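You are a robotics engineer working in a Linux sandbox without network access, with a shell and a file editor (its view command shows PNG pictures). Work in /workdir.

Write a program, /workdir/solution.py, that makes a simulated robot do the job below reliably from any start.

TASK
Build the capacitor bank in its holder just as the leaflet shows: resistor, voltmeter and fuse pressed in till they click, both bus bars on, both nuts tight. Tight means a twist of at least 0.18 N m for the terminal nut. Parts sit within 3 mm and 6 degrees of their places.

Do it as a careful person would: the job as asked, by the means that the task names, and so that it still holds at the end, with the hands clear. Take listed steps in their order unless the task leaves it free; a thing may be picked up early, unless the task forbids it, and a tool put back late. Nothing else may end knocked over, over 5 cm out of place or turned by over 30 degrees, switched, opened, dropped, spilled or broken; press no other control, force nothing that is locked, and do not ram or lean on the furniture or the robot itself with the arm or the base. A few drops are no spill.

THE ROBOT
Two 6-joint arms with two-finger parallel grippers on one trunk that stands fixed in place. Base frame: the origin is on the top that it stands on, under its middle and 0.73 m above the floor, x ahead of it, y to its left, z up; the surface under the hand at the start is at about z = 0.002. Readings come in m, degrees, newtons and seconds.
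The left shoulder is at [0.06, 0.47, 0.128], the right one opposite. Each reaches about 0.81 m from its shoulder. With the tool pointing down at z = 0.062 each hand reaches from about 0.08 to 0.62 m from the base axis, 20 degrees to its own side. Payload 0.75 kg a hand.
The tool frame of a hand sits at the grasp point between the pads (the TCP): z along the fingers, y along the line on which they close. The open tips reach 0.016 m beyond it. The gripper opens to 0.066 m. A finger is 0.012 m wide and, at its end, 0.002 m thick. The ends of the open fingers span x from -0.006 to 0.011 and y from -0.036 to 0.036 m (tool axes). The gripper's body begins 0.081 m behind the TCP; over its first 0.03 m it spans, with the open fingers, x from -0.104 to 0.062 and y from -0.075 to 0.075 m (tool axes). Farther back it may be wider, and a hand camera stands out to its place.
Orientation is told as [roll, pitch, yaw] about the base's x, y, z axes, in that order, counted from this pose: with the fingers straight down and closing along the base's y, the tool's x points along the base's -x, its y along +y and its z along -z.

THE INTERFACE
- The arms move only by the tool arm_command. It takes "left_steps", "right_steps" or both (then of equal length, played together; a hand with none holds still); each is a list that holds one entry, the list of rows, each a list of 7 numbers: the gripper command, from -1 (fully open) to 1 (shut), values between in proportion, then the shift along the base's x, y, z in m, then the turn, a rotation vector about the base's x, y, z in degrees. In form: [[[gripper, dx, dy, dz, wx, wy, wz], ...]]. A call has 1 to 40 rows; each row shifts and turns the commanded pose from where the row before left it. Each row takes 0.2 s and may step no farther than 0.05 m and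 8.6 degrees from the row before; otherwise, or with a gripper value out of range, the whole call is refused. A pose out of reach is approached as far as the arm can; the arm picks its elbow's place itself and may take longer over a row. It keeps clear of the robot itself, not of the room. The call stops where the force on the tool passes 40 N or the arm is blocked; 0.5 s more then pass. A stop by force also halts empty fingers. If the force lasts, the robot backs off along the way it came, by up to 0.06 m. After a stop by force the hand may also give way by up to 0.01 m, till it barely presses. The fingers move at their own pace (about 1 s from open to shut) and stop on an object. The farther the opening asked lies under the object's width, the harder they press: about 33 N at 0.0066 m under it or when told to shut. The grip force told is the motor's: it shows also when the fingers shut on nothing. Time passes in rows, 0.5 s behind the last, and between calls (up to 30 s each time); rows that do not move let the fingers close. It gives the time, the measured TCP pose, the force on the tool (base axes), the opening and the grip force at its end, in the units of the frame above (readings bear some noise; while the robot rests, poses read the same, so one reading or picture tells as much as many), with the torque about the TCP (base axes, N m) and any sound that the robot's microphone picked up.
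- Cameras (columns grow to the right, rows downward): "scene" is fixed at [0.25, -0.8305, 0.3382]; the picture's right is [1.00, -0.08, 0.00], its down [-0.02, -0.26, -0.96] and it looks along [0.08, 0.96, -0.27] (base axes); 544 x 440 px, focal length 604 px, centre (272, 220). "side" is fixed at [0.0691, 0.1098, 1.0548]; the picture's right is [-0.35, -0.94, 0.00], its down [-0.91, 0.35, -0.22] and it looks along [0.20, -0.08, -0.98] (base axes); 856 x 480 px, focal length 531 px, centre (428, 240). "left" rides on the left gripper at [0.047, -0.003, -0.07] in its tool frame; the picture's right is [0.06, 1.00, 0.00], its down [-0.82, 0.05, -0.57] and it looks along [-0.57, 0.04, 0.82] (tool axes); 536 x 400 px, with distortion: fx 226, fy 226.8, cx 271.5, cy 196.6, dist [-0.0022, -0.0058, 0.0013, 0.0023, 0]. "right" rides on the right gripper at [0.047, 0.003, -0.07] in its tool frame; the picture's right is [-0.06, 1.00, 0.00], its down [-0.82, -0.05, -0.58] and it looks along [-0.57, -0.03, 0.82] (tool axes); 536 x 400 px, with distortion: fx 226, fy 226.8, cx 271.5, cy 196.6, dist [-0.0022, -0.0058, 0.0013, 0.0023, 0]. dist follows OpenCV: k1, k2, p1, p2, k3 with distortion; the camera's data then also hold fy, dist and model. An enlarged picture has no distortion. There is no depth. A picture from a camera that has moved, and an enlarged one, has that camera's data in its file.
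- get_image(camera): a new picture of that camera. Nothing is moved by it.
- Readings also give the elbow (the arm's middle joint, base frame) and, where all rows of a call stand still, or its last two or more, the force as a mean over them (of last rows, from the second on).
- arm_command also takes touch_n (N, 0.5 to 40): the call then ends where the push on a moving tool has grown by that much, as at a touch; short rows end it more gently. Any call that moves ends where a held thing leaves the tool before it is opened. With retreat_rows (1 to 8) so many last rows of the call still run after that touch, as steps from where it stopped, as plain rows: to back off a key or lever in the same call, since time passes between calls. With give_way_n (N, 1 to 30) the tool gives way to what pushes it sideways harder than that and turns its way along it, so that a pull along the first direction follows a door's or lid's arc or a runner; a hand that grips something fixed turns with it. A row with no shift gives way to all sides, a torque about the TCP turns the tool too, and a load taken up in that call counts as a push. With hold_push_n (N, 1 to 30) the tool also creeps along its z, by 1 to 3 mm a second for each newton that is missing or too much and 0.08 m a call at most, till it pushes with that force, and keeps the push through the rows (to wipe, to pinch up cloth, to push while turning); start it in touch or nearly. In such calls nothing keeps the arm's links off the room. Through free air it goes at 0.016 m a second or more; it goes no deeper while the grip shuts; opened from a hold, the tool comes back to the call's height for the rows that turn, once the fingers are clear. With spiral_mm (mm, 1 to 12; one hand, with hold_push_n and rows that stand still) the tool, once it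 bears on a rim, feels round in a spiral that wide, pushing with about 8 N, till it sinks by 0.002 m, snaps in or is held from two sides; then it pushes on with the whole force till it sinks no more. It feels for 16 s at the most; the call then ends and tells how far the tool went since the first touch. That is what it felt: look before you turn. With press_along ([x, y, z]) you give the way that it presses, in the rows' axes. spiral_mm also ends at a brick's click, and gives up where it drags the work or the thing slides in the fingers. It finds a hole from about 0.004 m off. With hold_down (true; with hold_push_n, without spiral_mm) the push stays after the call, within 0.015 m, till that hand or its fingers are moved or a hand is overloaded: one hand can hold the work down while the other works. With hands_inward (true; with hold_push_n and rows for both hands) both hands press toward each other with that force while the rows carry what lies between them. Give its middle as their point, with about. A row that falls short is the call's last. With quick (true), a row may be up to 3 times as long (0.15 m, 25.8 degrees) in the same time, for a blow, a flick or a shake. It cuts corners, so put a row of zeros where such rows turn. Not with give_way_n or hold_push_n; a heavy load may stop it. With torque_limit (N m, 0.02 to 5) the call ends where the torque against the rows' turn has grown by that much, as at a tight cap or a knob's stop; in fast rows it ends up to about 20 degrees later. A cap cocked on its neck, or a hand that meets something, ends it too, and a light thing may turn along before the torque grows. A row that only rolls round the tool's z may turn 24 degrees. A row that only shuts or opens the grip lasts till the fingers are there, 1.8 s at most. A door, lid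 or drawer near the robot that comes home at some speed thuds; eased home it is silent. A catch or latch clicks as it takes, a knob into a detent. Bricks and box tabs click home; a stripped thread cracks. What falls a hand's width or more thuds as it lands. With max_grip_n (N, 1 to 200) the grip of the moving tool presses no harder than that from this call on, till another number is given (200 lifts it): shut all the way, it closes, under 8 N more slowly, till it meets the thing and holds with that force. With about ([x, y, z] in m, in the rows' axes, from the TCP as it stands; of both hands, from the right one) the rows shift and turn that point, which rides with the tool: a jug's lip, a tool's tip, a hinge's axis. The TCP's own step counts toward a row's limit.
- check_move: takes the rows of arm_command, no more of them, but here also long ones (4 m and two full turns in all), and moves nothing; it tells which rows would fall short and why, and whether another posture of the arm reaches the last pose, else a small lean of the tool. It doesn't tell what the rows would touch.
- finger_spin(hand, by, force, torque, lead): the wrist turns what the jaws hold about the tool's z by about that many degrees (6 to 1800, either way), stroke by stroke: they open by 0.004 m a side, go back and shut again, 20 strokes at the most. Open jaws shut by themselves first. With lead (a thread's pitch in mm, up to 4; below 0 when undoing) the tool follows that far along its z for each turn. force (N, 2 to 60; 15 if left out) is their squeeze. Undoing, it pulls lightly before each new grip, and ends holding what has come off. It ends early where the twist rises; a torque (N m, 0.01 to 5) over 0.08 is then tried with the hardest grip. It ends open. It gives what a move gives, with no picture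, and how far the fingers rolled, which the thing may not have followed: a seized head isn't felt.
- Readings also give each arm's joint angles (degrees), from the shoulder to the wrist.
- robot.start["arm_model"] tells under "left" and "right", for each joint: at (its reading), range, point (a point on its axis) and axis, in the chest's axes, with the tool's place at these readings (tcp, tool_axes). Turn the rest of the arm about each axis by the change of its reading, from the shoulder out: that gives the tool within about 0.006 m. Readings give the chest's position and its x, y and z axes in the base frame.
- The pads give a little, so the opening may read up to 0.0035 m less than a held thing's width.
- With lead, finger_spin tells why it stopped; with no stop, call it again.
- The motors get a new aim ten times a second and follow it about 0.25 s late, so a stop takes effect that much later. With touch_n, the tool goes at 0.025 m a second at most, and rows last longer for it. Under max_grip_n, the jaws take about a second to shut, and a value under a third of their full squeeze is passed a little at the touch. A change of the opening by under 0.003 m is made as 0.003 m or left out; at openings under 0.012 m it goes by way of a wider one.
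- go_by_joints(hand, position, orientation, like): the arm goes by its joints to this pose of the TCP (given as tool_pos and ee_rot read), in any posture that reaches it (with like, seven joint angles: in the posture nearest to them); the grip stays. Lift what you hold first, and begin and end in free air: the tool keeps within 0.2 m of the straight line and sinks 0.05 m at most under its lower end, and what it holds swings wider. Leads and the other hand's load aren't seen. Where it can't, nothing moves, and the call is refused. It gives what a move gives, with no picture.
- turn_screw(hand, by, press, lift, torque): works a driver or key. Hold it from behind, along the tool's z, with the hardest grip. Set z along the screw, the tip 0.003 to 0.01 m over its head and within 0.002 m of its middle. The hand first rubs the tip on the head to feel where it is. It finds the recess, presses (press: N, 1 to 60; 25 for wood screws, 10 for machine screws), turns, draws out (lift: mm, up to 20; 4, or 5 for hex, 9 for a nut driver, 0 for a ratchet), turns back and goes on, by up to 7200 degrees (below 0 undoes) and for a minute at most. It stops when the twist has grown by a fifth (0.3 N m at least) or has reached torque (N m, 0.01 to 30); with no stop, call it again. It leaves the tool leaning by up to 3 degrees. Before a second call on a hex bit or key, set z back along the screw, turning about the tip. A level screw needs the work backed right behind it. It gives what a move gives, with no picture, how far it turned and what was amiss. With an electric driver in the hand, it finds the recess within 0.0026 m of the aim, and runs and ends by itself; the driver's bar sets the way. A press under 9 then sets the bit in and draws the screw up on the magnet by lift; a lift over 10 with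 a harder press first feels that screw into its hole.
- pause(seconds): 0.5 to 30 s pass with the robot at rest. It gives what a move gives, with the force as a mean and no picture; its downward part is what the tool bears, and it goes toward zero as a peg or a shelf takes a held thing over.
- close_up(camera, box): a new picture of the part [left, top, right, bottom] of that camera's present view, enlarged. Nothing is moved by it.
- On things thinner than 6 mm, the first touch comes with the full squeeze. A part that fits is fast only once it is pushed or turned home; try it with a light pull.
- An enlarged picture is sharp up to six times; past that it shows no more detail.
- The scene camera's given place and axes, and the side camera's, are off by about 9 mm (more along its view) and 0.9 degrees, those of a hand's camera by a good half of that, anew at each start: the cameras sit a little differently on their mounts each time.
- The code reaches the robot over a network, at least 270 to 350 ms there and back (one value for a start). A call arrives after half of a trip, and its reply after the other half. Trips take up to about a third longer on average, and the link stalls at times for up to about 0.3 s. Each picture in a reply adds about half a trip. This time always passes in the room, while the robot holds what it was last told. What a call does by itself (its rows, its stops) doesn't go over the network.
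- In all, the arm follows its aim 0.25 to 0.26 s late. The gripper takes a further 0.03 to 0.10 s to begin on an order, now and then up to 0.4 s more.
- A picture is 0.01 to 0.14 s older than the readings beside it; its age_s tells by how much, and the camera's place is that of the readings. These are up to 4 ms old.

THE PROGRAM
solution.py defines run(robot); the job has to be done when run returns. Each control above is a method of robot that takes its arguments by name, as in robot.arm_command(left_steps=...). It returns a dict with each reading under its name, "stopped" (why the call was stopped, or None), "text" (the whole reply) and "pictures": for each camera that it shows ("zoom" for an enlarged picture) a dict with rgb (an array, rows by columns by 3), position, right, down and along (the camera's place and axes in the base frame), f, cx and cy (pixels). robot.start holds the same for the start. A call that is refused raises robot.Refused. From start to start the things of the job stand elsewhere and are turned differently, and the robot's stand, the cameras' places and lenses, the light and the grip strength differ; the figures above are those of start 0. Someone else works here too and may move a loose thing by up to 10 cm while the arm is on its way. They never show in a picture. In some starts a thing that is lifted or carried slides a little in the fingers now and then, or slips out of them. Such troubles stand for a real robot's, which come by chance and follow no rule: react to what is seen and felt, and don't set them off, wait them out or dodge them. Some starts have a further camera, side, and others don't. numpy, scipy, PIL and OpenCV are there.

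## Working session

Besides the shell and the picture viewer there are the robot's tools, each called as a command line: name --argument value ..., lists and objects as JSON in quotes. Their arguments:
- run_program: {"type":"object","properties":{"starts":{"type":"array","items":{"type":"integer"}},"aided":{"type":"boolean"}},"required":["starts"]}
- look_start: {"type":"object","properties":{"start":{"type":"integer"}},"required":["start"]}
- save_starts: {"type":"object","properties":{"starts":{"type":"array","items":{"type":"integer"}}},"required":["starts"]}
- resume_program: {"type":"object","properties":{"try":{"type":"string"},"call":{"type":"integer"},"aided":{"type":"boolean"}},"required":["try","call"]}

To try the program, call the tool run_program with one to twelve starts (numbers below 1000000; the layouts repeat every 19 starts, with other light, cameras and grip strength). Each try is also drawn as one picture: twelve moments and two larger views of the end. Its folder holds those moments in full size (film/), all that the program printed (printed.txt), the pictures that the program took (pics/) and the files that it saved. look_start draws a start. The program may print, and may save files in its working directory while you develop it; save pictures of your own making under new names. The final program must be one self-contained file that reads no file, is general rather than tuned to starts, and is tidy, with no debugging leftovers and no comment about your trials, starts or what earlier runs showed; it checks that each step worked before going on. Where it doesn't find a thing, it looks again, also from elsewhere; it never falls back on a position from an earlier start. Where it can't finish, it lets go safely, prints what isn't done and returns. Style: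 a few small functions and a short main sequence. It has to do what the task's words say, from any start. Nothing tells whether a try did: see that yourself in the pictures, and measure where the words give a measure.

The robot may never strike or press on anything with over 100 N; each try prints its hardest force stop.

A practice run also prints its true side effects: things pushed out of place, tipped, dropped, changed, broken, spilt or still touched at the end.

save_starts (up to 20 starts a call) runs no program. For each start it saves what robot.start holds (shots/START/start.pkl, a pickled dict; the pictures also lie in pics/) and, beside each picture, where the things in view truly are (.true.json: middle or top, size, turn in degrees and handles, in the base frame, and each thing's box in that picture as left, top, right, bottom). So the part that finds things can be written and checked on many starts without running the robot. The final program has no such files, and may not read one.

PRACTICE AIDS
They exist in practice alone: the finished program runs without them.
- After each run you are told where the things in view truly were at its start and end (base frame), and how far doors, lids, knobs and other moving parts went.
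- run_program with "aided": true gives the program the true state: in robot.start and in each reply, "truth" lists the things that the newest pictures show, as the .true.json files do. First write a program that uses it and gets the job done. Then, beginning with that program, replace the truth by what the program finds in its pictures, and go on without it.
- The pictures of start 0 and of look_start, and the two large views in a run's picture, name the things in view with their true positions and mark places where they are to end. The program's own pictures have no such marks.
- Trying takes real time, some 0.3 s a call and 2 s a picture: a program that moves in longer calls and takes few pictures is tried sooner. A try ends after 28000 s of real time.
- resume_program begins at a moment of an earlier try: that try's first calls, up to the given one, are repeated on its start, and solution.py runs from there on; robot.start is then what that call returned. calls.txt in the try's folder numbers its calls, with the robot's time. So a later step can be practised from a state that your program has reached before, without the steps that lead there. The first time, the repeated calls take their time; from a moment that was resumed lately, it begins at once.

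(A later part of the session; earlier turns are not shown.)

```bash
cd /workdir; cat src/s8_finder.py src/s9_handling.py; cat dev/harness.py dev/t_a.py dev/truthpose.py dev/build.py
```

```text
# ---------------------------------------------------------------- finding the parts

def evidence(colours, paint):
    """How much each colour looks like this paint."""
    if paint == "black":
        return -colours[..., 2] - 0.5 * norm(colours[..., :2])
    a, b = PAINT_FEATURES[paint][:2] / norm(PAINT_FEATURES[paint][:2])
    return colours[..., :2] @ (a, b) - 1.5 * np.abs(colours[..., :2] @ (-b, a))


def uncovered(view, scene):
    """Which pixels show none of the known things, the holder's plate and rings apart."""
    mask = np.ones(view.rgb.shape[:2], np.uint8)
    for shape, T in scene:
        for paint, corners, _ in shape.solids:
            if paint not in ("plate", "wall", "rim"):
                cv2.fillConvexPoly(mask, cv2.convexHull(view.project(carry(T, corners)).astype(np.int32)), 0)
    return cv2.erode(mask, np.ones((5, 5), np.uint8))


def spots(view, kind, scene, allowed, most):
    """Where on the table patches of the part's paint and size stand out: (point, yaws to try)."""
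    step = 2 * MM
    colours, seen, places = from_above(view, kind.level, step)
    seen *= cv2.remap(uncovered(view, scene), view.project(places).astype(np.float32), None, cv2.INTER_NEAREST)
    length, width = kind.size[:2] / step
    like = np.where(seen > 0, evidence(colours, kind.paint), -1).astype(np.float32)
    like = cv2.morphologyEx(like, cv2.MORPH_CLOSE, np.ones((int(0.8 * width) | 1,) * 2, np.uint8))
    like = cv2.morphologyEx(like + 2 - 2 * seen, cv2.MORPH_TOPHAT, np.ones((int(width + 16) | 1,) * 2, np.uint8))
    like = 0.15 * np.tanh(like / 0.15) * seen
    best, turns = np.zeros_like(like), np.zeros_like(like)
    cells = np.stack(np.meshgrid(*[np.arange(-int(length / 2) - 4, int(length / 2) + 5)] * 2, 0, indexing="ij"), -1)
    for yaw in range(0, 180, 3) if kind.is_long else [0]:
        x, y, _ = np.abs(np.moveaxis(carry(spin("z", -yaw), cells[:, :, 0]), -1, 0))
        core = (x < length / 2) & (y < width / 2) if kind.is_long else np.hypot(x, y) < (length + width) / 4
        flank = cv2.dilate(core.astype(np.uint8), np.ones((7, 7), np.uint8)) > core
        match = cv2.filter2D(like, -1, core / core.sum() - 0.5 * flank / flank.sum(), borderType=cv2.BORDER_CONSTANT)
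        best, turns = np.maximum(best, match), np.where(match > best, yaw, turns)
    steep = view.camera[2, 3] > 0.7 * norm(places[..., :2] - view.camera[:2, 3])
    best *= allowed(places) & steep
    for _ in range(most):
        cell = np.unravel_index(best.argmax(), best.shape)
        if best[cell] > 0.02:
            yield places[cell], turns[cell] + np.array([0, 180]) if kind.is_long else np.array(ROUND)
        best[norm(places - places[cell]) < 0.012 + kind.size[0] / 2] = 0


def likest(view, kind, guesses, scene, reach):
    """Of these poses, each shifted by up to reach (m), the one that explains the colours best, and its correlation."""
    corners = [view.project(carry(T, kind.shape.corners)) for T in guesses]
    middle = carry(guesses[0], kind.middle)
    per_mm = view.f * MM / carry(inv(view.camera), middle)[2]
    cell = max(1, per_mm * (1.5 if kind.is_long or kind.name == "can" else 0.7))
    low = np.min(corners, (0, 1)) - 7 * per_mm
    mask = np.zeros((((np.max(corners, (0, 1)) + 7 * per_mm - low) / cell).astype(int) + 1)[::-1], np.uint8)
    cv2.fillConvexPoly(mask, cv2.convexHull(((np.vstack(corners) - low) / cell).astype(np.int32)), 1)
    mask = cv2.dilate(mask, np.ones((int(10 * per_mm / cell) | 1,) * 2, np.uint8))
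    pixels = np.argwhere(mask)[:, ::-1] * cell + low
    inside = view.inside(pixels)
    free = uncovered(view, scene)[tuple(pixels[inside].astype(int).T[::-1])] > 0
    if free.sum() < 0.5 * len(pixels):
        return guesses[0], 0.0
    pixels = pixels[inside][free]
    steps = np.arange(-round(reach / MM * per_mm / cell), round(reach / MM * per_mm / cell) + 1) * cell
    shifts = np.array(list(itertools.product(steps, steps)))
    seen = view.sample(pixels + shifts[:, None])
    paints = np.array([view.cast(pixels, [(kind.shape, T)])[0] for T in guesses])
    drawn = np.tile(np.median(seen[len(shifts) // 2][(paints == "").mean(0) > 0.5], 0), paints.shape + (1,))
    for paint in {solid[0] for solid in kind.shape.solids}:
        drawn[paints == paint] = PAINT_FEATURES[paint]
    seen, drawn = ((a - a.mean(1, keepdims=True)).reshape(len(a), -1) for a in (seen, drawn))
    match = (drawn @ seen.T) / (norm(drawn)[:, None] * norm(seen) + 1e-9)
    guess, shift = np.unravel_index(match.argmax(), match.shape)
    moved = view.on_level(view.project(middle) + shifts[shift], middle[2])[0]
    return pose(moved - middle) @ guesses[guess], match.max()


def resting(kind, point, yaws, rests):
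    """The poses of a part that rests on the table with its middle over this point."""
    poses = np.array([spin("z", yaw) @ rest for rest in rests
                      for yaw in (yaws[:1] if kind.any_yaw and abs(rest[2, 2]) > 0.9 else yaws)])
    poses[:, :3, 3] += np.c_[point[:2] - carry(poses, kind.middle)[:, :2], np.full(len(poses), MM)]
    return poses


def recognise(view, kind, point, yaws, scene):
    """The pose of a part of this kind near the point, its correlation and the found share of its outline."""
    T, match = likest(view, kind, resting(kind, point, yaws, kind.rests), scene, 0.005 + 0.2 * min(kind.size[0], 0.05))
    T, share, _ = fit([view], kind.shape, T, ON_TABLE, 0.004, scene)
    return T, match, share


def viewpoint(bench, kind, T):
    """An arm and its joint angles for a clear, slanting look at a part; long parts are seen from their side."""
    middle, tilts = carry(T, kind.middle), np.array([-35, -20, 0, 35])
    backs = np.array([pose((-0.015, 0, -0.125 / np.cos(tilt * DEG))) for tilt in tilts])
    tools = (pose(middle) @ spin("z", ROUND)[:, None] @ spin("y", tilts) @ DOWN @ backs).reshape(-1, 4, 4)
    eyes = carry(tools, bench.arms[0].mount[:3, 3])
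    sights = (eyes - middle) / norm(eyes - middle)[:, None]
    cost = np.abs(np.arccos(sights[:, 2]) - 0.35)
    if kind.is_long or kind.name == "resistor":
        cost = 5 * (0.45 - np.abs(np.cross(sights, T[:3, 0])[:, 2])).clip(0) - np.abs(tools[:, :3, 1] @ T[:3, 0])
    obstacles = bench.obstacles()
    cost += 2 * np.exp(-clearance(middle + sights[:, None] * np.arange(0.02, 0.12, 0.01)[:, None], obstacles) / 0.01)
    cost += 10 * np.exp(-clearance(carry(tools, hand_points(FULL_OPENING)), obstacles) / 0.008)
    cost += sum(np.exp(-norm(eyes - eye) / 0.04) for eye in bench.failed_looks)
    options = []
    for arm in bench.arms:
        joints = joints_for(arm.shoulder, tools)
        effort = np.abs(joints - arm.joints).max(1) / 300 + 0.3 * is_parked(arm)
        options += zip(np.where(within_reach(joints), cost + effort, np.inf), [arm] * len(tools), joints)
    return min(options, key=lambda option: option[0])


def examine(bench, kind, T):
    """Take a close look at what may be a part, and note it if it is one."""
    cost, arm, joints = viewpoint(bench, kind, T)
    if cost > 8:
        return
    travel(bench, arm, joints, hand_points(arm.open_to(FULL_OPENING)))
    middle, scene = carry(T, kind.middle), bench.scene() + [arm.fingers()]
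    view = arm.view(None if kind.is_long else middle + lattice(*[[side * (0.012 + kind.size.max() / 2)] * 3 for side in (-1, 1)], 1))
    near = spots(view, kind, scene, lambda p: norm(p - middle) < 0.13, 1) if kind.is_long else [(middle, np.array(ROUND))]
    for point, yaws in near:
        T, _, _ = recognise(view, kind, point, yaws, scene)
        T, match = likest(view, kind, T @ kind.lookalikes, scene, 0.001)
        T, share, _ = fit([view], kind.shape, T, ON_TABLE, 0.003, scene)
        if share > 0.65 and match > 0.45:
            return bench.parts.append(Part(kind, T))
    bench.failed_looks.append(view.camera[:3, 3])


def glimpses(bench, arm, joints, wide):
    """What looks like the missing parts in a picture from there: (score, kind, pose)."""
    def allowed(places):
        x, y = places[..., 0], places[..., 1] - bench.holder[1, 3]
        return (x > 0.03) & (x < np.where(np.abs(y) < 0.11, LEAFLET_FOOT, 0.6)) & (wide | (y > -0.37) & (y < 0.45))

    travel(bench, arm, joints, hand_points(arm.open_to(FULL_OPENING)))
    view, scene, found = arm.view(), bench.scene() + [arm.fingers()], []
    for kind in bench.missing():
        for point, yaws in spots(view, kind, scene, allowed, 2 + len(kind.places)):
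            T, match, share = recognise(view, kind, point, yaws, scene)
            found.append((match + share, kind, T))
    return found


def searches(bench):
    """Rounds of looks: first around the place where a part was lost, then over the whole table in several ways."""
    def over(x, y, roll=0):
        arm = bench.arms[int(y < 0)]
        return arm, arm.reachable(flat(x, y, 0.27, roll) @ DOWN)

    if bench.lost is not None:
        arm = bench.arms[int(bench.lost[1] < 0)]
        yield [(arm, aimed(arm, bench.lost * (1, 1, 0), 0.27, 0, 0, roll)) for roll in (-45, 45)]
    for rows in (((0.11, 0.2), (0.28, 0.2), (0.44, 0.18)), ((0.44, 0.3), (0.36, 0.06), (0.2, 0.08), (0.22, 0.36))):
        yield [over(x, side * y) for side in (1, -1) for x, y in rows[::side]]
    yield [over(x, side * y, -side * 90) for side in (1, -1) for x in (0.18, 0.4) for y in (0.04, 0.2, 0.38)]


def find_parts(bench):
    """Look till every part is known."""
    for count, looks in enumerate(searches(bench)):
        if not bench.missing():
            break
        found = [glimpse for arm, joints in looks for glimpse in glimpses(bench, arm, joints, count != 0 or bench.lost is not None)]
        tried = []
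        for score, kind, T in sorted(found, key=lambda f: (f[0] < 1.25, -f[1].size.max(), -f[0])):
            middle = carry(T, kind.middle)
            known = [distances(middle, (p.pose @ pose(p.kind.middle), p.kind.size / 2, False)) < 0.003 for p in bench.parts]
            known += [other is kind and norm(middle - point) < 0.015 for other, point in tried]
            if score > 0.9 and kind in bench.missing() and not any(known):
                examine(bench, kind, T)
                tried.append((kind, middle))
    bench.lost = None


# ---------------------------------------------------------------- picking up, carrying and setting down

TRAVEL_HEIGHT = 0.105
IN_HAND, ON_TABLE = [3 * MM] * 3 + [4 * DEG] * 3, [4 * MM] * 3 + [4 * DEG] * 3
TIPS = PAD_TIP + lattice((-0.004, -0.01, 0), (0.004, 0.01, 0), 0.02)


def aloft(arm, tool, points):
    """Joint angles over this pose at which all these points of the tool are at the height for travel."""
    for _ in range(2):
        tool = raised(tool, max(TRAVEL_HEIGHT - carry(tool, points)[:, 2].min(), 0))
        joints = arm.reachable(tool)
        tool = tool_at(arm.shoulder, joints)
    return joints


def travel(bench, arm, end, points, without=None):
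    """Go up, then over to these joint angles on the first way that keeps these points of the tool clear."""
    def room(way):
        joints = np.vstack([np.linspace(a, b, 12) for a, b in zip(way, way[1:])])
        return clearance(carry(tool_at(arm.shoulder, joints), points), obstacles, most=0.015).min()

    park(bench.arms[arm is bench.arms[0]])
    start, obstacles = aloft(arm, arm.tool, points), bench.obstacles(without)
    higher = [arm.reachable(raised(tool_at(arm.shoulder, joints), 0.04)) for joints in (start, end)]
    ways = [[start, end], [start, *higher, end]]
    for x, y in ((0.28, 0.15), (0.24, 0.25), (0.3, 0.05)):
        turning = arm.reachable(pose((x, y * np.sign(arm.shoulder[1]), 0.18)) @ DOWN)
        ways.append([start, np.r_[turning[:5], start[5] + turning[0] - start[0]].clip(JOINT_LOW, JOINT_HIGH),
                     np.r_[turning[:5], end[5] + turning[0] - end[0]].clip(JOINT_LOW, JOINT_HIGH), end])
    if not arm.follow(max(ways, key=room), pace=0.03):
        raise Trouble("the hand met something on its way")


def come_down(arm, target, points, height):
    """Go to this height over the target, ending with a sinking elbow and the shoulder at rest."""
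    arm.follow([arm.reachable(raised(target, height + 0.018)), arm.poised(target, points, height + 0.007),
                arm.poised(target, points, height)], rest=1, pace=0.012)
    arm.relax(slice(2))


def look_at(arm, bench, part, reach=0.006):
    """Fit a part anew from where the hand is."""
    shape = part.kind.shape
    view = arm.view(carry(part.pose, part.kind.bounds * 1.2))
    T, share, _ = fit([view], shape, part.pose, ON_TABLE, reach, bench.scene(part) + [arm.fingers()])
    if share < 0.5:
        bench.forget(part)
        raise Trouble(f"the {part.kind.name} is not where it was")
    part.pose = T


def pick(bench, move):
    """Take the part and lift it; returns its pose in the tool's frame."""
    arm, part = move.arm, move.part
    hand = hand_points(arm.open_to(approach_opening(move.width)))
    travel(bench, arm, aloft(arm, part.pose @ move.grasp @ pose((0, 0, -0.07)), hand), hand, part)
    expected = part.middle
    look_at(arm, bench, part, 0.01)
    if norm(part.middle - expected) > 0.008:
        raise Trouble("the part has moved")
    arm.follow([arm.reachable(part.pose @ move.grasp @ pose((0, 0, -0.045)))])
    look_at(arm, bench, part)
    target = part.pose @ move.grasp
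    come_down(arm, target, TIPS, 0.005)
    for height in (0.0015, 0):
        arm.trim(raised(target, height), TIPS)
    arm.set_opening(0)
    if abs(arm.opening + 0.0015 - move.width) > 0.004:
        raise Trouble("the fingers missed the part")
    held = inv(arm.tool) @ part.pose
    arm.follow([arm.reachable(raised(arm.tool, 0.025))], pace=0.01)
    return in_hand(arm, part.kind, held)


def in_hand(arm, kind, held):
    """Where the held part lies in the tool's frame."""
    view = arm.view(carry(arm.tool @ held, kind.bounds * 1.1))
    T, share, _ = fit([view], kind.shape, arm.tool @ held, IN_HAND, 0.005, [arm.fingers()])
    if share < 0.4:
        raise Trouble("the part is not in the hand")
    return inv(arm.tool) @ T


def carry_over(bench, move, held):
    arm = move.arm
    points = np.vstack([hand_points(arm.opening), carry(held, move.part.kind.bounds)])
    travel(bench, arm, aloft(arm, move.goal @ inv(held), points), points, move.part)
    return in_hand(arm, move.part.kind, held)


def let_go(bench, move, held):
    """Open, draw back and see where the part stands."""
    arm, part = move.arm, move.part
    part.pose = arm.tool @ held
    arm.set_opening(min(move.width + 0.01, FULL_OPENING))
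    arm.follow([arm.reachable(arm.tool @ pose((0, 0, -0.045)))], pace=0.012)
    look_at(arm, bench, part)


def lower(arm, target, points, heights):
    """Step down through these heights over the target till something bears the part."""
    held_up = 0
    for height in heights:
        held_up = max(held_up + arm.trim(raised(target, height), points), 0)
        if held_up > 0.006 + 0.01 * (height > 0.002):
            break


def set_down(bench, move, held):
    arm = move.arm
    target, points = move.goal @ inv(held), carry(held, move.part.kind.bounds)
    come_down(arm, target, points, 0.009)
    lower(arm, target, points, np.arange(0.005, -0.013, -0.0025))
    arm.relax()
    let_go(bench, move, held)
import pickle,time,glob,os,re,sys,traceback
np.set_printoptions(precision=1,suppress=True,linewidth=200)
LOG=open('log.txt','w',buffering=1)
def log(*a): print(f'[{SPY.n:3d} {SPY.t:6.1f}]',*a,file=LOG)
def six(T): t=twist(T); return np.r_[t[:3]*1000,t[3:]/DEG]
class Spy:
    def __init__(s): s.n=0; s.t=0; s.truth=[]; s.pic=0; s.known={}
    def bind(s,robot): s.robot=robot; s.start=robot.start; s.Refused=robot.Refused; s.t=robot.start['t']; s.truth=robot.start.get('truth',[]); s.watch(); return s
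    def watch(s):
        for t in s.truth:
            if 'centre' in t and t['name'] not in('leaflet',):
                old=s.known.setdefault(t['name'],[]); c=np.array(t['centre']); key=(c,t['yaw'],t.get('tilt'))
                if not any(norm(o[0]-c)<.0025 and abs(wrapped(o[1]-t['yaw']))<6 for o in old):
                    old.append(key)
                    if s.t>105 and c[2]<.06 and not QUIET[0]: log('      TRUTH',t['name'],c*1000,t['yaw'],t.get('tilt'))
    def __getattr__(s,name):
        def call(**k):
            r=getattr(s.robot,name)(**k); s.n+=1; s.t=r.get('t',s.t); s.last=r
            if r.get('truth'): s.truth=r['truth']; s.watch()
            extra=[l for l in r['text'].splitlines() if not re.match(r'\s*(t:|left|right|chest|truth)',l)]
            if name not in('close_up','get_image') and (r.get('stopped') or name!='arm_command' or len(extra)>0 or re.search('click|thud|sound|crack|heard',r['text'])): log('   *',name,r.get('stopped'),' / '.join(extra)[:600])
            return r
        return call
SPY=Spy()
def draw_fit(view,shape,T,others):
    img=view.rgb.copy(); e=outline(view,shape,T,list(others))
    if len(e[0]):
        off,st,px,n=find_edges(view,T,e,3)
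        for p,s,o in zip(px,st,off): cv2.circle(img,tuple(p.round().astype(int).tolist()),1,(0,255,0) if s>0.5 and abs(o)<1.5 else (255,0,255),-1)
    return img
_fit=fit
QUIET=[True]
def fit(views,shape,T,spread,reach,others=(),prior=None):
    out=_fit(views,shape,T,spread,reach,others,prior)
    if not QUIET[0] and sys._getframe(1).f_code.co_name!='recognise':
        name=next((k for k,v in SHAPES.items() if v is shape),'holder'); who=sys._getframe(1).f_code.co_name
        SPY.pic+=1; os.makedirs('fits',exist_ok=True); f=f'fits/{SPY.n:03d}_{name[:5].strip()}'
        cv2.imwrite(f+'.jpg',draw_fit(views[0],shape,out[0],others)[:,:,::-1])
        v=views[0]; pickle.dump(dict(f=v.f,c=v.centre,cam=v.camera,name=name,T=T,out=out[0],spread=spread,reach=reach,who=who,png=cv2.imencode('.png',v.rgb)[1],others=[(next((k for k,q in SHAPES.items() if q is sh),'holder' if sh is HOLDER else round(2000*sh.solids[0][1][:,1].__abs__().min()+1.5,1)),P) for sh,P in others]),open(f+'.pkl','wb'))
        log(f'  fit {who} {name} share {out[1]:.2f} moved',six(inv(T)@out[0]),'at',out[0][:3,3]*1000)
    return out
_trim=Arm.trim
def trim(self,target,points):
    r=_trim(self,target,points); g=(carry(self.tool,points)-carry(target,points))*1000
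    lag=(carry(tool_at(self.shoulder,self.aim),points)-carry(tool_at(self.shoulder,self.read),points)).mean(0)*1000
    log('    trim miss',g.mean(0),f'max {norm(g[:,:2]).max():.1f} rot',six(self.tool@inv(target))[3:],'z',round(carry(self.tool,points)[:,2].min()*1000,1),'lag',lag,'F',np.array(self.reply[self.name+'_contact_force']),f'short {r*1000:.1f}'); return r
Arm.trim=trim
_so=Arm.set_opening
def set_opening(self,o):
    T=self.tool; _so(self,o); log(f'    opening {o*1000:.0f} -> {self.opening*1000:.1f} force',self.reply[self.name+'_finger_force'],'tool moved',six(inv(T)@self.tool))
Arm.set_opening=set_opening
def checkpoint(label,arms,bench,**more):
    st=dict(arms=[{k:v for k,v in a.__dict__.items() if k not in('robot','reply')} for a in arms],holder=bench.holder,parts=[(p.kind.name,{k:v for k,v in p.__dict__.items() if k!='kind'}) for p in bench.parts],n=SPY.n,more=more)
    os.makedirs('ckpt',exist_ok=True); pickle.dump(st,open(f'ckpt/{SPY.n}.pkl','wb')); log('CHECKPOINT',label,'call',SPY.n)
def restore(robot):
    if robot.start['t']<5: return None
    path=open('/workdir/dev/resume.txt').read().split()[0]; st=pickle.load(open(path,'rb')); arms=[]
    for d in st['arms']:
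        a=Arm.__new__(Arm); a.__dict__.update(d); a.robot=robot; a.reply=robot.start; arms.append(a)
    b=Bench(arms,st['holder'])
    for name,d in st['parts']:
        p=Part(KINDS[name],None); p.__dict__.update(d); b.parts.append(p)
    SPY.n=st['n']; return arms,b,st['more']
def lean(T): return round(np.degrees(np.arccos(min(1,-T[2,2])))*(1 if T[2,0]<0 else -1))
def describe(m): return f'{m.part.kind.name} cost {m.cost:.1f} {m.arm.name} lean {lean(m.part.pose@m.grasp)}>{lean(m.goal@m.grasp)} width {m.width*1000:.0f} from {m.part.middle*1000} to {m.goal[:3,3]*1000} place {m.place}'
def true_of(part):
    ts=[truth_part(t) for t in SPY.truth if NAMES.get(t['name'])==part.kind.name]
    if ts:
        t=min(ts,key=lambda t:norm(t.middle-part.middle)); return t.middle*1000,[(x['yaw'],x['tilt']) for x in SPY.truth if 'centre' in x and norm(np.array(x['centre'])-t.middle)<1e-4]
_ex=examine
def examine(bench,kind,T):
    n=len(bench.parts); _ex(bench,kind,T); ok=len(bench.parts)>n
    log('EXAMINE',kind.name,carry(T,kind.middle)*1000,'->',*((bench.parts[-1].middle*1000,round(heading(bench.parts[-1].pose[:,2 if kind.name=='fuse' else 0])),bench.parts[-1].pose[2,:3],true_of(bench.parts[-1])) if ok else ['NO']))
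_lk=likest
def likest(*a):
    r=_lk(*a)
    if sys._getframe(1).f_code.co_name!='recognise': log(f'  likest {r[1]:.2f}')
    return r
_gl=glimpses
def glimpses(*a):
    r=_gl(*a); log('GLIMPSES',' '.join(f'{k.name[:3]}:{s:.2f}({T[0,3]:.2f},{T[1,3]:.2f})' for s,k,T in r if s>.9)); return r
def insert(bench,move,held):
    arm,kind=move.arm,move.part.kind
    foot=kind.bounds[kind.bounds[:,2]<1e-4]; entry=kind.entry
    target=move.goal@inv(held); points=carry(held,foot)
    come_down(arm,target,points,entry+0.012)
    held=in_hand(arm,kind,held); log('held',six(inv(move.grasp@held)))
    view=arm.view(carry(move.goal,lattice((-.07,-.07,0),(.07,.07,0),.2)))
    others=bench.scene(move.part)[1:]+[arm.fingers()]
    H,share,_=fit([view],HOLDER,bench.holder,[2*MM]*3+[.5*DEG]*3,0.003,others+[(kind.shape,arm.tool@held)])
    goal=H@inv(bench.holder)@move.goal
    target=goal@inv(held); points=carry(held,foot)
    for h in (8,5.5,3.5,2,0.5,-1.5,-4):
        arm.trim(raised(target,entry+h*MM),points)
    if kind.name=='nut':
        lower(arm,target,points,[entry-.004]*4)
        checkpoint('nut on',ARMS,bench,arm=arm.name,held=held,goal=goal)
        for k in range(4):
            r=arm.robot.finger_spin(hand=arm.name,by=720,force=15,torque=.22,lead=1); arm.take(r)
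            log('spin',arm.miss(target,points),arm.joints)
    else:
        up=0
        for k in range(12):
            up=max(up+arm.trim(raised(target,max(-4*MM,arm.miss(target,points)[1]-.005)),points),0)
            if 'snap' in arm.reply['text'] or arm.reply['stopped'] or up>(.03 if kind.name in('resistor','voltmeter','fuse') else .01): break
        log('over goal',np.array(arm.miss(target,points))*1000)
        arm.relax()
    let_go(bench,move,held)
    log('RESULT',six(inv(goal)@move.part.pose),true_of(move.part),'goal',carry(goal,kind.middle)*1000)
def run(robot):
    global ARMS
    robot=SPY.bind(robot); st=restore(robot)
    if st: arms,bench,more=st
    else:
        arms=[Arm(robot,n) for n in('left','right')]
        for a in arms: park(a)
        bench=Bench(arms,calibrate(arms))
    QUIET[0]=False; ARMS=arms; fails=0
    for name,kind in KINDS.items():
        while bench.free_places(kind):
            checkpoint(name,arms,bench)
            find_parts(bench)
            m=min((plan(bench,p) for p in bench.parts if p.kind is kind and p.place is None),key=lambda m:m.cost); log('MOVE',describe(m))
            try:
                held=pick(bench,m)
                log('held',six(inv(m.grasp@held)))
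                held=carry_over(bench,m,held)
                if m.place is None: set_down(bench,m,held); log('RESULT',six(inv(m.goal)@m.part.pose),true_of(m.part))
                else: insert(bench,m,held); m.part.place=m.place
            except Trouble as e:
                log('TROUBLE',e); fails+=1
                if fails>6 or not('not where' in str(e) or 'moved' in str(e)): raise
    checkpoint('end',arms,bench)
    for a in arms: park(a)
NAMES={'can capacitor':'can','red bus bar':'red bar','black bus bar':'black bar','terminal nut':'nut','voltmeter':'voltmeter','bleed resistor':'resistor','fuse cartridge':'fuse'}
def truth_part(t):
    kind=KINDS[NAMES[t['name']]]; yaw=t['yaw']; R=np.eye(4)
    if 'bar' in kind.name: yaw+=180
    if t.get('tilt',0)>60:
        R=spin('x',90)
        if kind.name=='fuse': yaw+=90
    T=spin('z',yaw)@R
    T[:3,3]=np.array(t['centre'])-carry(T,kind.middle)
    return Part(kind,T)
import glob,sys
s=''.join(open(f).read() for f in sorted(glob.glob('/workdir/src/s*_*.py')))
for f in sys.argv[1:]: s+='\n\n'+open('/workdir/dev/'+f).read()
open('/workdir/solution.py','w').write(s); compile(s,'s','exec'); print(len(s.splitlines()),'lines')
```

run_program --starts '[0,2]' --aided true

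```text
start 0: the program crashed; ended at 398 s after 168 calls; force stops 0; side effects: none; picture: runs/018_start0/film.png
truly, at the start (base frame, m): can capacitor middle [0.422, 0.191, 0.037], turned -121.0 degrees; can capacitor middle [0.342, 0.359, 0.037], turned 107.0 degrees; can capacitor middle [0.256, 0.254, 0.037], turned 20.0 degrees; can capacitor middle [0.335, 0.184, 0.037], turned -83.0 degrees; red bus bar middle [0.227, -0.156, 0.016], turned -87.0 degrees; black bus bar middle [0.168, 0.006, 0.014], turned -82.0 degrees; terminal nut middle [0.452, -0.238, 0.011], turned 72.0 degrees; terminal nut middle [0.31, -0.291, 0.011], turned 160.0 degrees; voltmeter middle [0.475, -0.177, 0.014], turned 139.0 degrees; bleed resistor middle [0.477, -0.033, 0.01], turned 145.0 degrees; fuse cartridge middle [0.453, -0.293, 0.011], turned -143.0 degrees; leaflet middle [0.624, -0.011, 0.133], turned -88.0 degrees; brass spacer middle [0.265, -0.42, 0.015], turned -90.0 degrees; thrust collar middle [0.335, -0.42, 0.007], turned -90.0 degrees; thumb nut middle [0.405, -0.42, 0.011], turned -90.0 degrees; green stator coil middle [0.265, -0.485, 0.013], turned 110.0 degrees
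truly, at the end (base frame, m): can capacitor middle [0.422, 0.191, 0.037], turned -121.0 degrees; can capacitor middle [0.342, 0.359, 0.037], turned 107.0 degrees; can capacitor middle [0.256, 0.254, 0.037], turned 20.0 degrees; can capacitor middle [0.335, 0.184, 0.037], turned -83.0 degrees; red bus bar middle [0.227, -0.156, 0.016], turned -87.0 degrees; black bus bar middle [0.168, 0.006, 0.014], turned -82.0 degrees; terminal nut middle [0.452, -0.238, 0.011], turned 72.0 degrees; terminal nut middle [0.31, -0.291, 0.011], turned 160.0 degrees; voltmeter middle [0.475, -0.177, 0.014], turned 139.0 degrees; bleed resistor middle [0.108, -0.077, 0.011], turned -59.0 degrees; fuse cartridge middle [0.453, -0.293, 0.011], turned -143.0 degrees; green stator coil middle [0.335, -0.485, 0.013], turned -40.0 degrees; green stator coil middle [0.265, -0.485, 0.013], turned 110.0 degrees; brass spacer middle [0.265, -0.42, 0.015], turned -90.0 degrees; thrust collar middle [0.335, -0.42, 0.007], turned -90.0 degrees; yellow stator coil middle [0.405, -0.485, 0.013], turned 60.0 degrees
Traceback (most recent call last):
  File "solution.py", line 1309, in run
    held=pick(bench,m)
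  File "solution.py", line 1122, in pick
    raise Trouble("the fingers missed the part")
<run_path>.Trouble: the fingers missed the part

start 2: the program crashed; ended at 1834 s after 787 calls; force stops 0; side effects: none; picture: runs/018_start2/film.png
truly, at the start (base frame, m): can capacitor middle [0.113, 0.009, 0.035], turned 173.0 degrees; can capacitor middle [0.157, 0.135, 0.035], turned -119.0 degrees; can capacitor middle [0.559, 0.282, 0.035], turned 47.0 degrees; can capacitor middle [0.355, 0.266, 0.037], turned -54.0 degrees; red bus bar middle [0.174, -0.162, 0.015], turned 107.0 degrees; black bus bar middle [0.231, 0.166, 0.016], turned 98.0 degrees; terminal nut middle [0.317, -0.163, 0.011], turned -119.0 degrees; terminal nut middle [0.428, -0.141, 0.011], turned 155.0 degrees; voltmeter middle [0.353, -0.259, 0.014], turned 171.0 degrees; bleed resistor middle [0.472, 0.084, 0.01], turned 120.0 degrees; fuse cartridge middle [0.402, -0.194, 0.011], turned 176.0 degrees; leaflet middle [0.625, 0.009, 0.133], turned -91.0 degrees; brass spacer middle [0.265, -0.37, 0.015], turned -90.0 degrees; thrust collar middle [0.335, -0.37, 0.007], turned -90.0 degrees; thumb nut middle [0.405, -0.37, 0.011], turned -90.0 degrees; green stator coil middle [0.265, -0.435, 0.013], turned 110.0 degrees
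truly, at the end (base frame, m): can capacitor middle [0.368, -0.071, 0.046], turned -92.0 degrees; can capacitor middle [0.368, 0.037, 0.045], turned -90.0 degrees; can capacitor middle [0.368, -0.017, 0.045], turned -91.0 degrees; can capacitor middle [0.369, 0.091, 0.045], turned -90.0 degrees; red bus bar middle [0.417, -0.023, 0.063], turned -109.0 degrees; black bus bar middle [0.362, 0.038, 0.087], turned 90.0 degrees; terminal nut middle [0.382, -0.125, 0.089], turned 179.0 degrees; terminal nut middle [0.327, -0.135, 0.024], turned 50.0 degrees; voltmeter middle [0.314, 0.01, 0.022], turned -90.0 degrees; bleed resistor middle [0.314, 0.095, 0.021], turned -90.0 degrees; fuse cartridge middle [0.314, -0.075, 0.026], turned 28.0 degrees; brass spacer middle [0.265, -0.37, 0.015], turned -90.0 degrees; thrust collar middle [0.335, -0.37, 0.007], turned -90.0 degrees; green stator coil middle [0.265, -0.435, 0.013], turned 110.0 degrees; green stator coil middle [0.335, -0.435, 0.013], turned -40.0 degrees; clamp nut middle [0.306, 0.63, 0.074], turned -90.0 degrees
Traceback (most recent call last):
  File "solution.py", line 1307, in run
    m=min((plan(bench,p) for p in bench.parts if p.kind is kind and p.place is None),key=lambda m:m.cost); log('MOVE',describe(m))
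ValueError: min() iterable argument is empty
```

```bash
cd /workdir; cut -c1-220 runs/018_start0/log.txt
```

```text
[ 42   99.8] CHECKPOINT resistor call 42
[ 44  103.6] GLIMPSES fus:1.07(0.22,-0.16) fus:1.06(0.22,-0.17) fus:1.27(0.22,-0.10) can:1.55(0.34,0.18) can:1.56(0.26,0.25) can:1.39(0.34,0.35) bla:1.61(0.17,0.00) red:1.14(0.23,-0.12) red:1.10(0.24,-0.22)
[ 46  110.2] GLIMPSES res:0.90(0.36,0.31) vol:1.04(0.37,0.38) fus:1.22(0.35,0.38) fus:1.32(0.22,-0.13) fus:1.09(0.22,-0.05) can:1.78(0.35,0.35) can:1.64(0.26,0.25) can:1.56(0.43,0.19) can:1.67(0.34,0.18) red:0.95(0.23,-0
[ 48  116.5] GLIMPSES res:1.62(0.48,-0.03) vol:1.79(0.47,-0.18) fus:1.18(0.35,0.38) fus:1.58(0.44,0.18) fus:0.96(0.52,-0.22) can:1.70(0.43,0.19) can:1.12(0.35,0.35) can:1.71(0.35,0.36) red:1.24(0.52,-0.15) red:0.95(0.40,
[ 51  127.8] GLIMPSES res:1.86(0.47,-0.05) vol:1.46(0.47,-0.18) fus:1.78(0.46,-0.29) fus:0.95(0.33,-0.36) red:1.03(0.52,-0.15) red:1.04(0.43,-0.37) nut:1.83(0.45,-0.24) nut:1.00(0.46,-0.17) nut:1.00(0.49,-0.19) nut:0.99(
[ 53  134.1] GLIMPSES vol:1.33(0.47,-0.18) fus:1.27(0.23,-0.27) fus:1.25(0.33,-0.41) fus:1.17(0.22,-0.05) can:1.55(0.43,0.19) can:0.95(0.43,0.18) red:1.78(0.23,-0.16) nut:1.80(0.31,-0.30) nut:1.21(0.33,-0.42)
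[ 55  140.3] GLIMPSES res:1.74(0.47,-0.05) vol:1.40(0.48,-0.18) fus:1.64(0.46,-0.29) fus:1.23(0.22,-0.05) bla:1.68(0.17,0.00) bla:0.93(0.16,0.12) red:1.72(0.23,-0.16) nut:1.08(0.48,-0.19) nut:1.13(0.44,-0.30)
[ 57  145.1]   likest 0.75
[ 57  145.1]   fit examine red bar share 0.90 moved [ 0.1  0.2  0.6 -0.9  0.3 -0.1] at [ 225.1 -158.     3.6]
[ 57  145.1] EXAMINE red bar [ 225.8 -158.1   15.5] -> [ 224.7 -157.6   17.1] 91 [-0. -0.  1.] (array([ 227., -156.,   16.]), [(-87.0, 0)])
[ 59  149.8]   likest 0.73
[ 59  149.8]   fit examine black bar share 0.91 moved [ 1.1  2.  -4.4 -1.5 -1.5 -0.7] at [166.2   5.3  -6.3]
[ 59  149.8] EXAMINE black bar [169.8   4.8  12.3] -> [165.5   4.7   7.2] 96 [ 0.  -0.1  1. ] (array([168.,   6.,  14.]), [(-82.0, 0)])
[ 62  159.3]   likest 0.87
[ 62  159.3]   fit examine can share 0.93 moved [-0.   0.   0.1  0.  -0.   0.4] at [344.8 354.1   2.6]
[ 62  159.3] EXAMINE can [349.  355.9  36.5] -> [347.7 354.8  37.8] 107 [0. 0. 1.] (array([342., 359.,  37.]), [(107.0, 0)])
[ 64  163.1]   likest 0.86
[ 64  163.1]   fit examine can share 0.88 moved [-0.   0.  -0.   0.  -0.  -0.4] at [428.  184.9   2.5]
[ 64  163.1] EXAMINE can [425.8 187.2  36.4] -> [425.5 186.4  37.7] -123 [-0. -0.  1.] (array([422., 191.,  37.]), [(-121.0, 0)])
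[ 66  166.0]   likest 0.86
[ 66  166.0]   fit examine can share 0.93 moved [-0.  -0.   0.1 -0.   0.1  0.5] at [342.1 180.4   2.5]
[ 66  166.0] EXAMINE can [339.9 179.4  36.1] -> [339.1 180.   37.7] -85 [-0. -0.  1.] (array([335., 184.,  37.]), [(-83.0, 0)])
[ 68  169.0]   likest 0.81
[ 68  169.0]   fit examine can share 0.91 moved [-0.   0.1 -0.   0.   0.1  0.5] at [259.8 254.3   2.4]
[ 68  169.0] EXAMINE can [261.6 251.6  36.7] -> [261.  251.4  37.6] 21 [-0.  0.  1.] (array([256., 254.,  37.]), [(20.0, 0)])
[ 70  174.0]   likest 0.86
[ 70  174.0]   fit examine resistor share 1.00 moved [ 0.1  0.2  0.2 -0.  -0.3  0.3] at [471.2 -47.5  10. ]
[ 70  174.0] EXAMINE resistor [478.2 -38.7  10.5] -> [477.6 -38.6  10. ] 144 [0. 1. 0.] (array([477., -33.,  10.]), [(145.0, 90)])
[ 72  181.2]   likest 0.89
[ 72  181.2]   fit examine voltmeter share 0.97 moved [ 0.1 -0.1  0.1 -0.2 -0.1  0. ] at [ 473.  -181.7    4.8]
[ 72  181.2] EXAMINE voltmeter [ 473.9 -182.4   13.7] -> [ 473.1 -181.8   17.1] 139 [ 0. -0.  1.] (array([ 475., -177.,   14.]), [(139.0, 0)])
[ 75  194.1]   likest 0.90
[ 75  194.1]   fit examine fuse share 0.85 moved [-0.1  0.3  0.1  0.1  0.2  0.5] at [ 462.2 -288.8   12.4]
[ 75  194.1] EXAMINE fuse [ 449.7 -297.3   12.3] -> [ 449.1 -297.9   12.7] -145 [0. 1. 0.] (array([ 453., -293.,   11.]), [(-143.0, 90)])
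[ 77  196.9]   likest 0.19
[ 77  196.9]   fit examine nut share 0.72 moved [ 2.6  0.2  4.6 -0.1 -8.   0.3] at [ 448.5 -243.6    7.6]
[ 77  196.9] EXAMINE nut [ 449.5 -243.9   11.1] -> NO
[ 79  200.5]   likest 0.23
[ 79  200.5]   fit examine nut share 0.08 moved [-0.6  0.  -0.2 -0.  -0.  -0. ] at [ 297.9 -294.5    0.3]
[ 79  200.5] EXAMINE nut [ 307.4 -295.1   11.1] -> NO
[ 81  206.6]       TRUTH launcher base [260. 580.  38.] -90.0 0
[ 82  206.6]   likest 0.07
[ 82  206.6]   fit examine nut share 0.00 moved [ 0.  0.  0. -0.  0. -0.] at [353.4 388.2   1. ]
[ 82  206.6] EXAMINE nut [341.2 388.3  10.1] -> NO
[ 84  210.5]   likest 0.03
[ 84  210.5]   fit examine nut share 0.04 moved [-0.3 -0.6  0.4  0.1 -0.1 -0.1] at [356.9 394.    1.9]
[ 84  210.5] EXAMINE nut [360.4 384.6  11.1] -> NO
[ 87  219.3]   likest 0.65
[ 87  219.3]   fit examine nut share 0.22 moved [-0.1  0.7  0.3 -1.9  0.8 -0. ] at [ 332.3 -418.9    0.9]
[ 87  219.3] EXAMINE nut [ 328.1 -418.9    7.7] -> NO
[ 90  226.6] GLIMPSES 
[ 92  231.0] GLIMPSES nut:1.80(0.45,-0.25) nut:1.65(0.45,-0.25)
[ 94  234.4] GLIMPSES nut:1.30(0.28,0.49) nut:1.82(0.31,-0.30) nut:1.74(0.31,-0.30) nut:1.26(0.28,0.49)
[ 96  239.0] GLIMPSES nut:1.07(0.28,0.48) nut:1.19(0.49,0.42) nut:1.13(0.49,0.54)
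[ 99  244.7] GLIMPSES nut:0.91(0.26,-0.42) nut:0.96(0.26,-0.56) nut:1.37(0.33,-0.42) nut:0.93(0.26,-0.56)
[101  249.3] GLIMPSES nut:1.03(0.33,-0.48) nut:1.03(0.26,-0.43) nut:1.68(0.31,-0.30)
[103  252.8] GLIMPSES nut:1.83(0.31,-0.30) nut:1.55(0.45,-0.25) nut:1.10(0.59,-0.16)
[105  257.2] GLIMPSES nut:1.81(0.45,-0.24) nut:0.96(0.40,-0.49) nut:0.99(0.39,-0.49)
[107  262.7]   likest 0.82
[107  262.7]   fit examine nut share 0.79 moved [-0.  -0.   0.2  0.4  0.1  0.2] at [ 306.7 -292.5    2. ]
[107  262.7] EXAMINE nut [ 306.6 -296.     9.1] -> [ 306.8 -293.2   11.1] 0 [-0.   0.1  1. ] (array([ 310., -291.,   11.]), [(160.0, 0)])
[109  267.3]   likest 0.87
[109  267.3]   fit examine nut share 0.77 moved [ 0.1 -0.6 -0.7 -0.8  0.1 -0.3] at [ 449.4 -246.     0.7]
[109  267.3] EXAMINE nut [ 450.  -243.2   11.3] -> [ 449.3 -245.3    9.7] 0 [ 0.  -0.1  1. ] (array([ 452., -238.,   11.]), [(72.0, 0)])
[109  267.3] MOVE resistor cost 11.5 left lean 30>30 width 22 from [477.6 -38.6  10. ] to [124.5 -98.5   7.6] place None
[112  279.8]   fit look_at resistor share 0.99 moved [-0.2  0.4 -0.  -0.2  0.3 -0.3] at [471.3 -47.7  10.4]
[114  282.4]   fit look_at resistor share 0.99 moved [-0.1 -0.2  0.   0.2  0.   0.1] at [471.4 -47.7  10.2]
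[117  287.8]     trim miss [ 0.7  2.6 -2.3] max 2.8 rot [1.  1.3 0.2] z 7.0 lag [ 1.5 -7.2 22.4] F [-7.6  9.5  0.9] short -1.9
[118  289.1]     trim miss [-0.9 -1.1 -0.5] max 1.4 rot [ 0.2  1.5 -0.5] z 7.3 lag [ 2.6 -5.7 22.9] F [-0.4  0.9  3.3] short -0.4
[119  290.8]     opening 0 -> 20.8 force 32.8 tool moved [-0.2 -0.   0.2  0.  -0.1 -0. ]
[120  292.7]       TRUTH bleed resistor [476. -30.  19.] 146.0 89
[121  292.7]   fit in_hand resistor share 0.98 moved [-0.2 -0.8 -1.4  0.1 -0.1 -0.1] at [469.6 -45.1  18.8]
[121  292.7] held [ 0.1  0.3 -0.   0.6 -0.5  1.3]
[123  298.9]   fit in_hand resistor share 0.98 moved [-0.2 -0.1  0.1 -0.1  0.1 -0.3] at [125.7 -98.4 115.1]
[124  302.4]       TRUTH bleed resistor [ 132. -108.   20.] 31.0 90
[126  305.0]       TRUTH bleed resistor [ 131. -108.   16.] 31.0 90
[126  305.0]     trim miss [ 0.1 -1.   3.8] max 1.1 rot [0.  0.3 0.2] z 8.7 lag [ 1.4 -3.1 12.2] F [ 2.4 -5.7  2.8] short 2.6
[127  306.5]       TRUTH bleed resistor [ 131. -107.   11.] 31.0 90
[127  306.5]     trim miss [0.4 0.3 1. ] max 0.6 rot [-0.1  0.  -0.1] z 3.5 lag [ 1.1 -3.6 12.1] F [ 1.9 -6.9  2.1] short 0.1
[128  308.0]     trim miss [-0.2 -0.4  1.7] max 0.6 rot [-0.4  0.2  0.1] z 1.5 lag [ 1.3 -3.1 11. ] F [0.  1.8 2.3] short 1.1
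[129  309.3]       TRUTH bleed resistor [ 131. -107.    8.] 31.0 90
[129  309.3]     trim miss [-0.1 -0.6  2.9] max 0.8 rot [-0.8  0.2  0.3] z 0.1 lag [ 1.5 -2.6  8.8] F [ 3.6 -9.8  6.7] short 2.3
[131  312.7]     opening 32 -> 31.8 force 0.1 tool moved [-0.1 -0.1 -0.1  0.   0.1 -0. ]
[133  314.8]   fit look_at resistor share 1.00 moved [ 0.5 -2.1 -0.6  0.3 -0.6  0.4] at [122.8 -98.8   7.5]
[133  314.8] RESULT [-1.7 -0.1 -0.5 -0.  -0.4 -0.1] (array([ 129., -107.,    8.]), [(30.0, 90)])
[133  314.8] CHECKPOINT resistor call 133
[133  314.8] MOVE resistor cost 7.9 right lean 50>-40 width 50 from [ 128.2 -108.4    7.5] to [110. -76.   0.] place None
[136  329.5]   fit look_at resistor share 1.00 moved [-0.2 -0.8 -0.6  0.3  0.   0.1] at [122.4 -98.4   6.7]
[138  332.1]   fit look_at resistor share 1.00 moved [ 0.3 -0.  -0.6 -1.3 -0.2  0. ] at [122.3 -97.8   6.7]
[141  338.9]     trim miss [-1.6  2.1 -2.6] max 3.5 rot [-4.1  0.3  3.8] z 2.3 lag [2.5 0.4 4. ] F [-2.7 -0.8  6.9] short 0.8
[142  340.8]     trim miss [-1.8  2.6 -0.6] max 4.0 rot [-5.   0.7  3.4] z 2.7 lag [ 4.  -1.3  2.4] F [-0.5  5.   5. ] short 1.7
[143  342.5]     opening 0 -> 49.2 force 32.5 tool moved [ 2.  -2.5 -1.7  0.3  0.3  0.9]
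[144  344.4]       TRUTH bleed resistor [ 129. -111.   24.] 31.0 89
[145  344.4]   fit in_hand resistor share 1.00 moved [ 2.2  0.2  0.2 -0.2  1.1 -0.1] at [ 122.1 -102.6   23.4]
[145  344.4] held [-0.5 -2.2 -0.9 -4.1  1.5 -3.5]
[147  351.1]   fit in_hand resistor share 1.00 moved [-0.  -0.   0.1  0.3  0.3  0. ] at [112.5 -73.7 107. ]
[148  354.4]       TRUTH bleed resistor [112. -74.  20.] -59.0 1
[150  356.9]     trim miss [1.  0.7 2.3] max 1.6 rot [-0.8  0.2  0.6] z 7.0 lag [0.  2.5 6.1] F [1.5 2.8 1. ] short 1.9
[151  358.4]       TRUTH bleed resistor [111. -75.  15.] -59.0 1
[151  358.4]     trim miss [0.5 0.3 1.2] max 0.8 rot [-0.7  0.   0.4] z 3.5 lag [-0.3  2.4  5.5] F [2.9 4.2 1.6] short 0.6
[152  359.9]       TRUTH bleed resistor [110. -76.  11.] -59.0 1
[152  359.9]     trim miss [-0.2 -0.7 -0.2] max 0.9 rot [-0.4 -0.   0.2] z -0.4 lag [0.  3.2 6.3] F [3.  7.7 1.7] short -0.7
[153  361.2]     trim miss [-0.5 -0.5  2.2] max 1.0 rot [-0.2  0.1  0.4] z -0.4 lag [0.6 3.7 4.5] F [0.4 0.5 3. ] short 1.8
[154  362.7]     trim miss [-0.6 -0.   4.5] max 0.8 rot [ 0.1  0.2 -0.3] z -0.6 lag [1.2 3.7 0.8] F [ 5.   4.8 11.5] short 3.7
[156  365.3]     opening 60 -> 60.2 force 0.0 tool moved [ 0.4  0.2 -0.6  0.1  0.1 -0.1]
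[158  367.3]   fit look_at resistor share 1.00 moved [ 0.  -0.1 -0.9 -0.3 -0.5 -0. ] at [109.2 -76.2  -0.6]
[158  367.3] RESULT [-0.2 -0.8 -0.6 -0.5 -0.2 -0.4] (array([110., -75.,  11.]), [(-60.0, 0)])
[158  367.3] CHECKPOINT resistor call 158
[158  367.3] MOVE resistor cost 1.8 left lean 1>0 width 15 from [109.3 -76.1  10.4] to [315.8  41.6  10. ] place 0
[161  380.4]   fit look_at resistor share 1.00 moved [ 0.   0.8  0.8 -0.2  0.3 -0.1] at [110.  -75.8   0.2]
[163  382.2]   fit look_at resistor share 1.00 moved [ 0.2  0.2  0.1 -0.  -0.  -0. ] at [110.2 -75.8   0.3]
[166  391.9]     trim miss [10.8 22.4 27.5] max 25.7 rot [-4.6 13.2  6.8] z 36.2 lag [-1.7 -2.6  8.9] F [ 1.6 -9.   1.3] short 0.8
[167  396.0]     trim miss [4.7 5.8 6.9] max 8.1 rot [-12.   14.5   2.7] z 13.2 lag [-1.7 -3.5  8.6] F [ 1.6 -9.   0.3] short 0.7
[168  397.6]     opening 0 -> 0.0 force 25.8 tool moved [-1.4 -1.5 -5.1  0.7 -0.5 -0.3]
[168  397.6] TROUBLE the fingers missed the part
```

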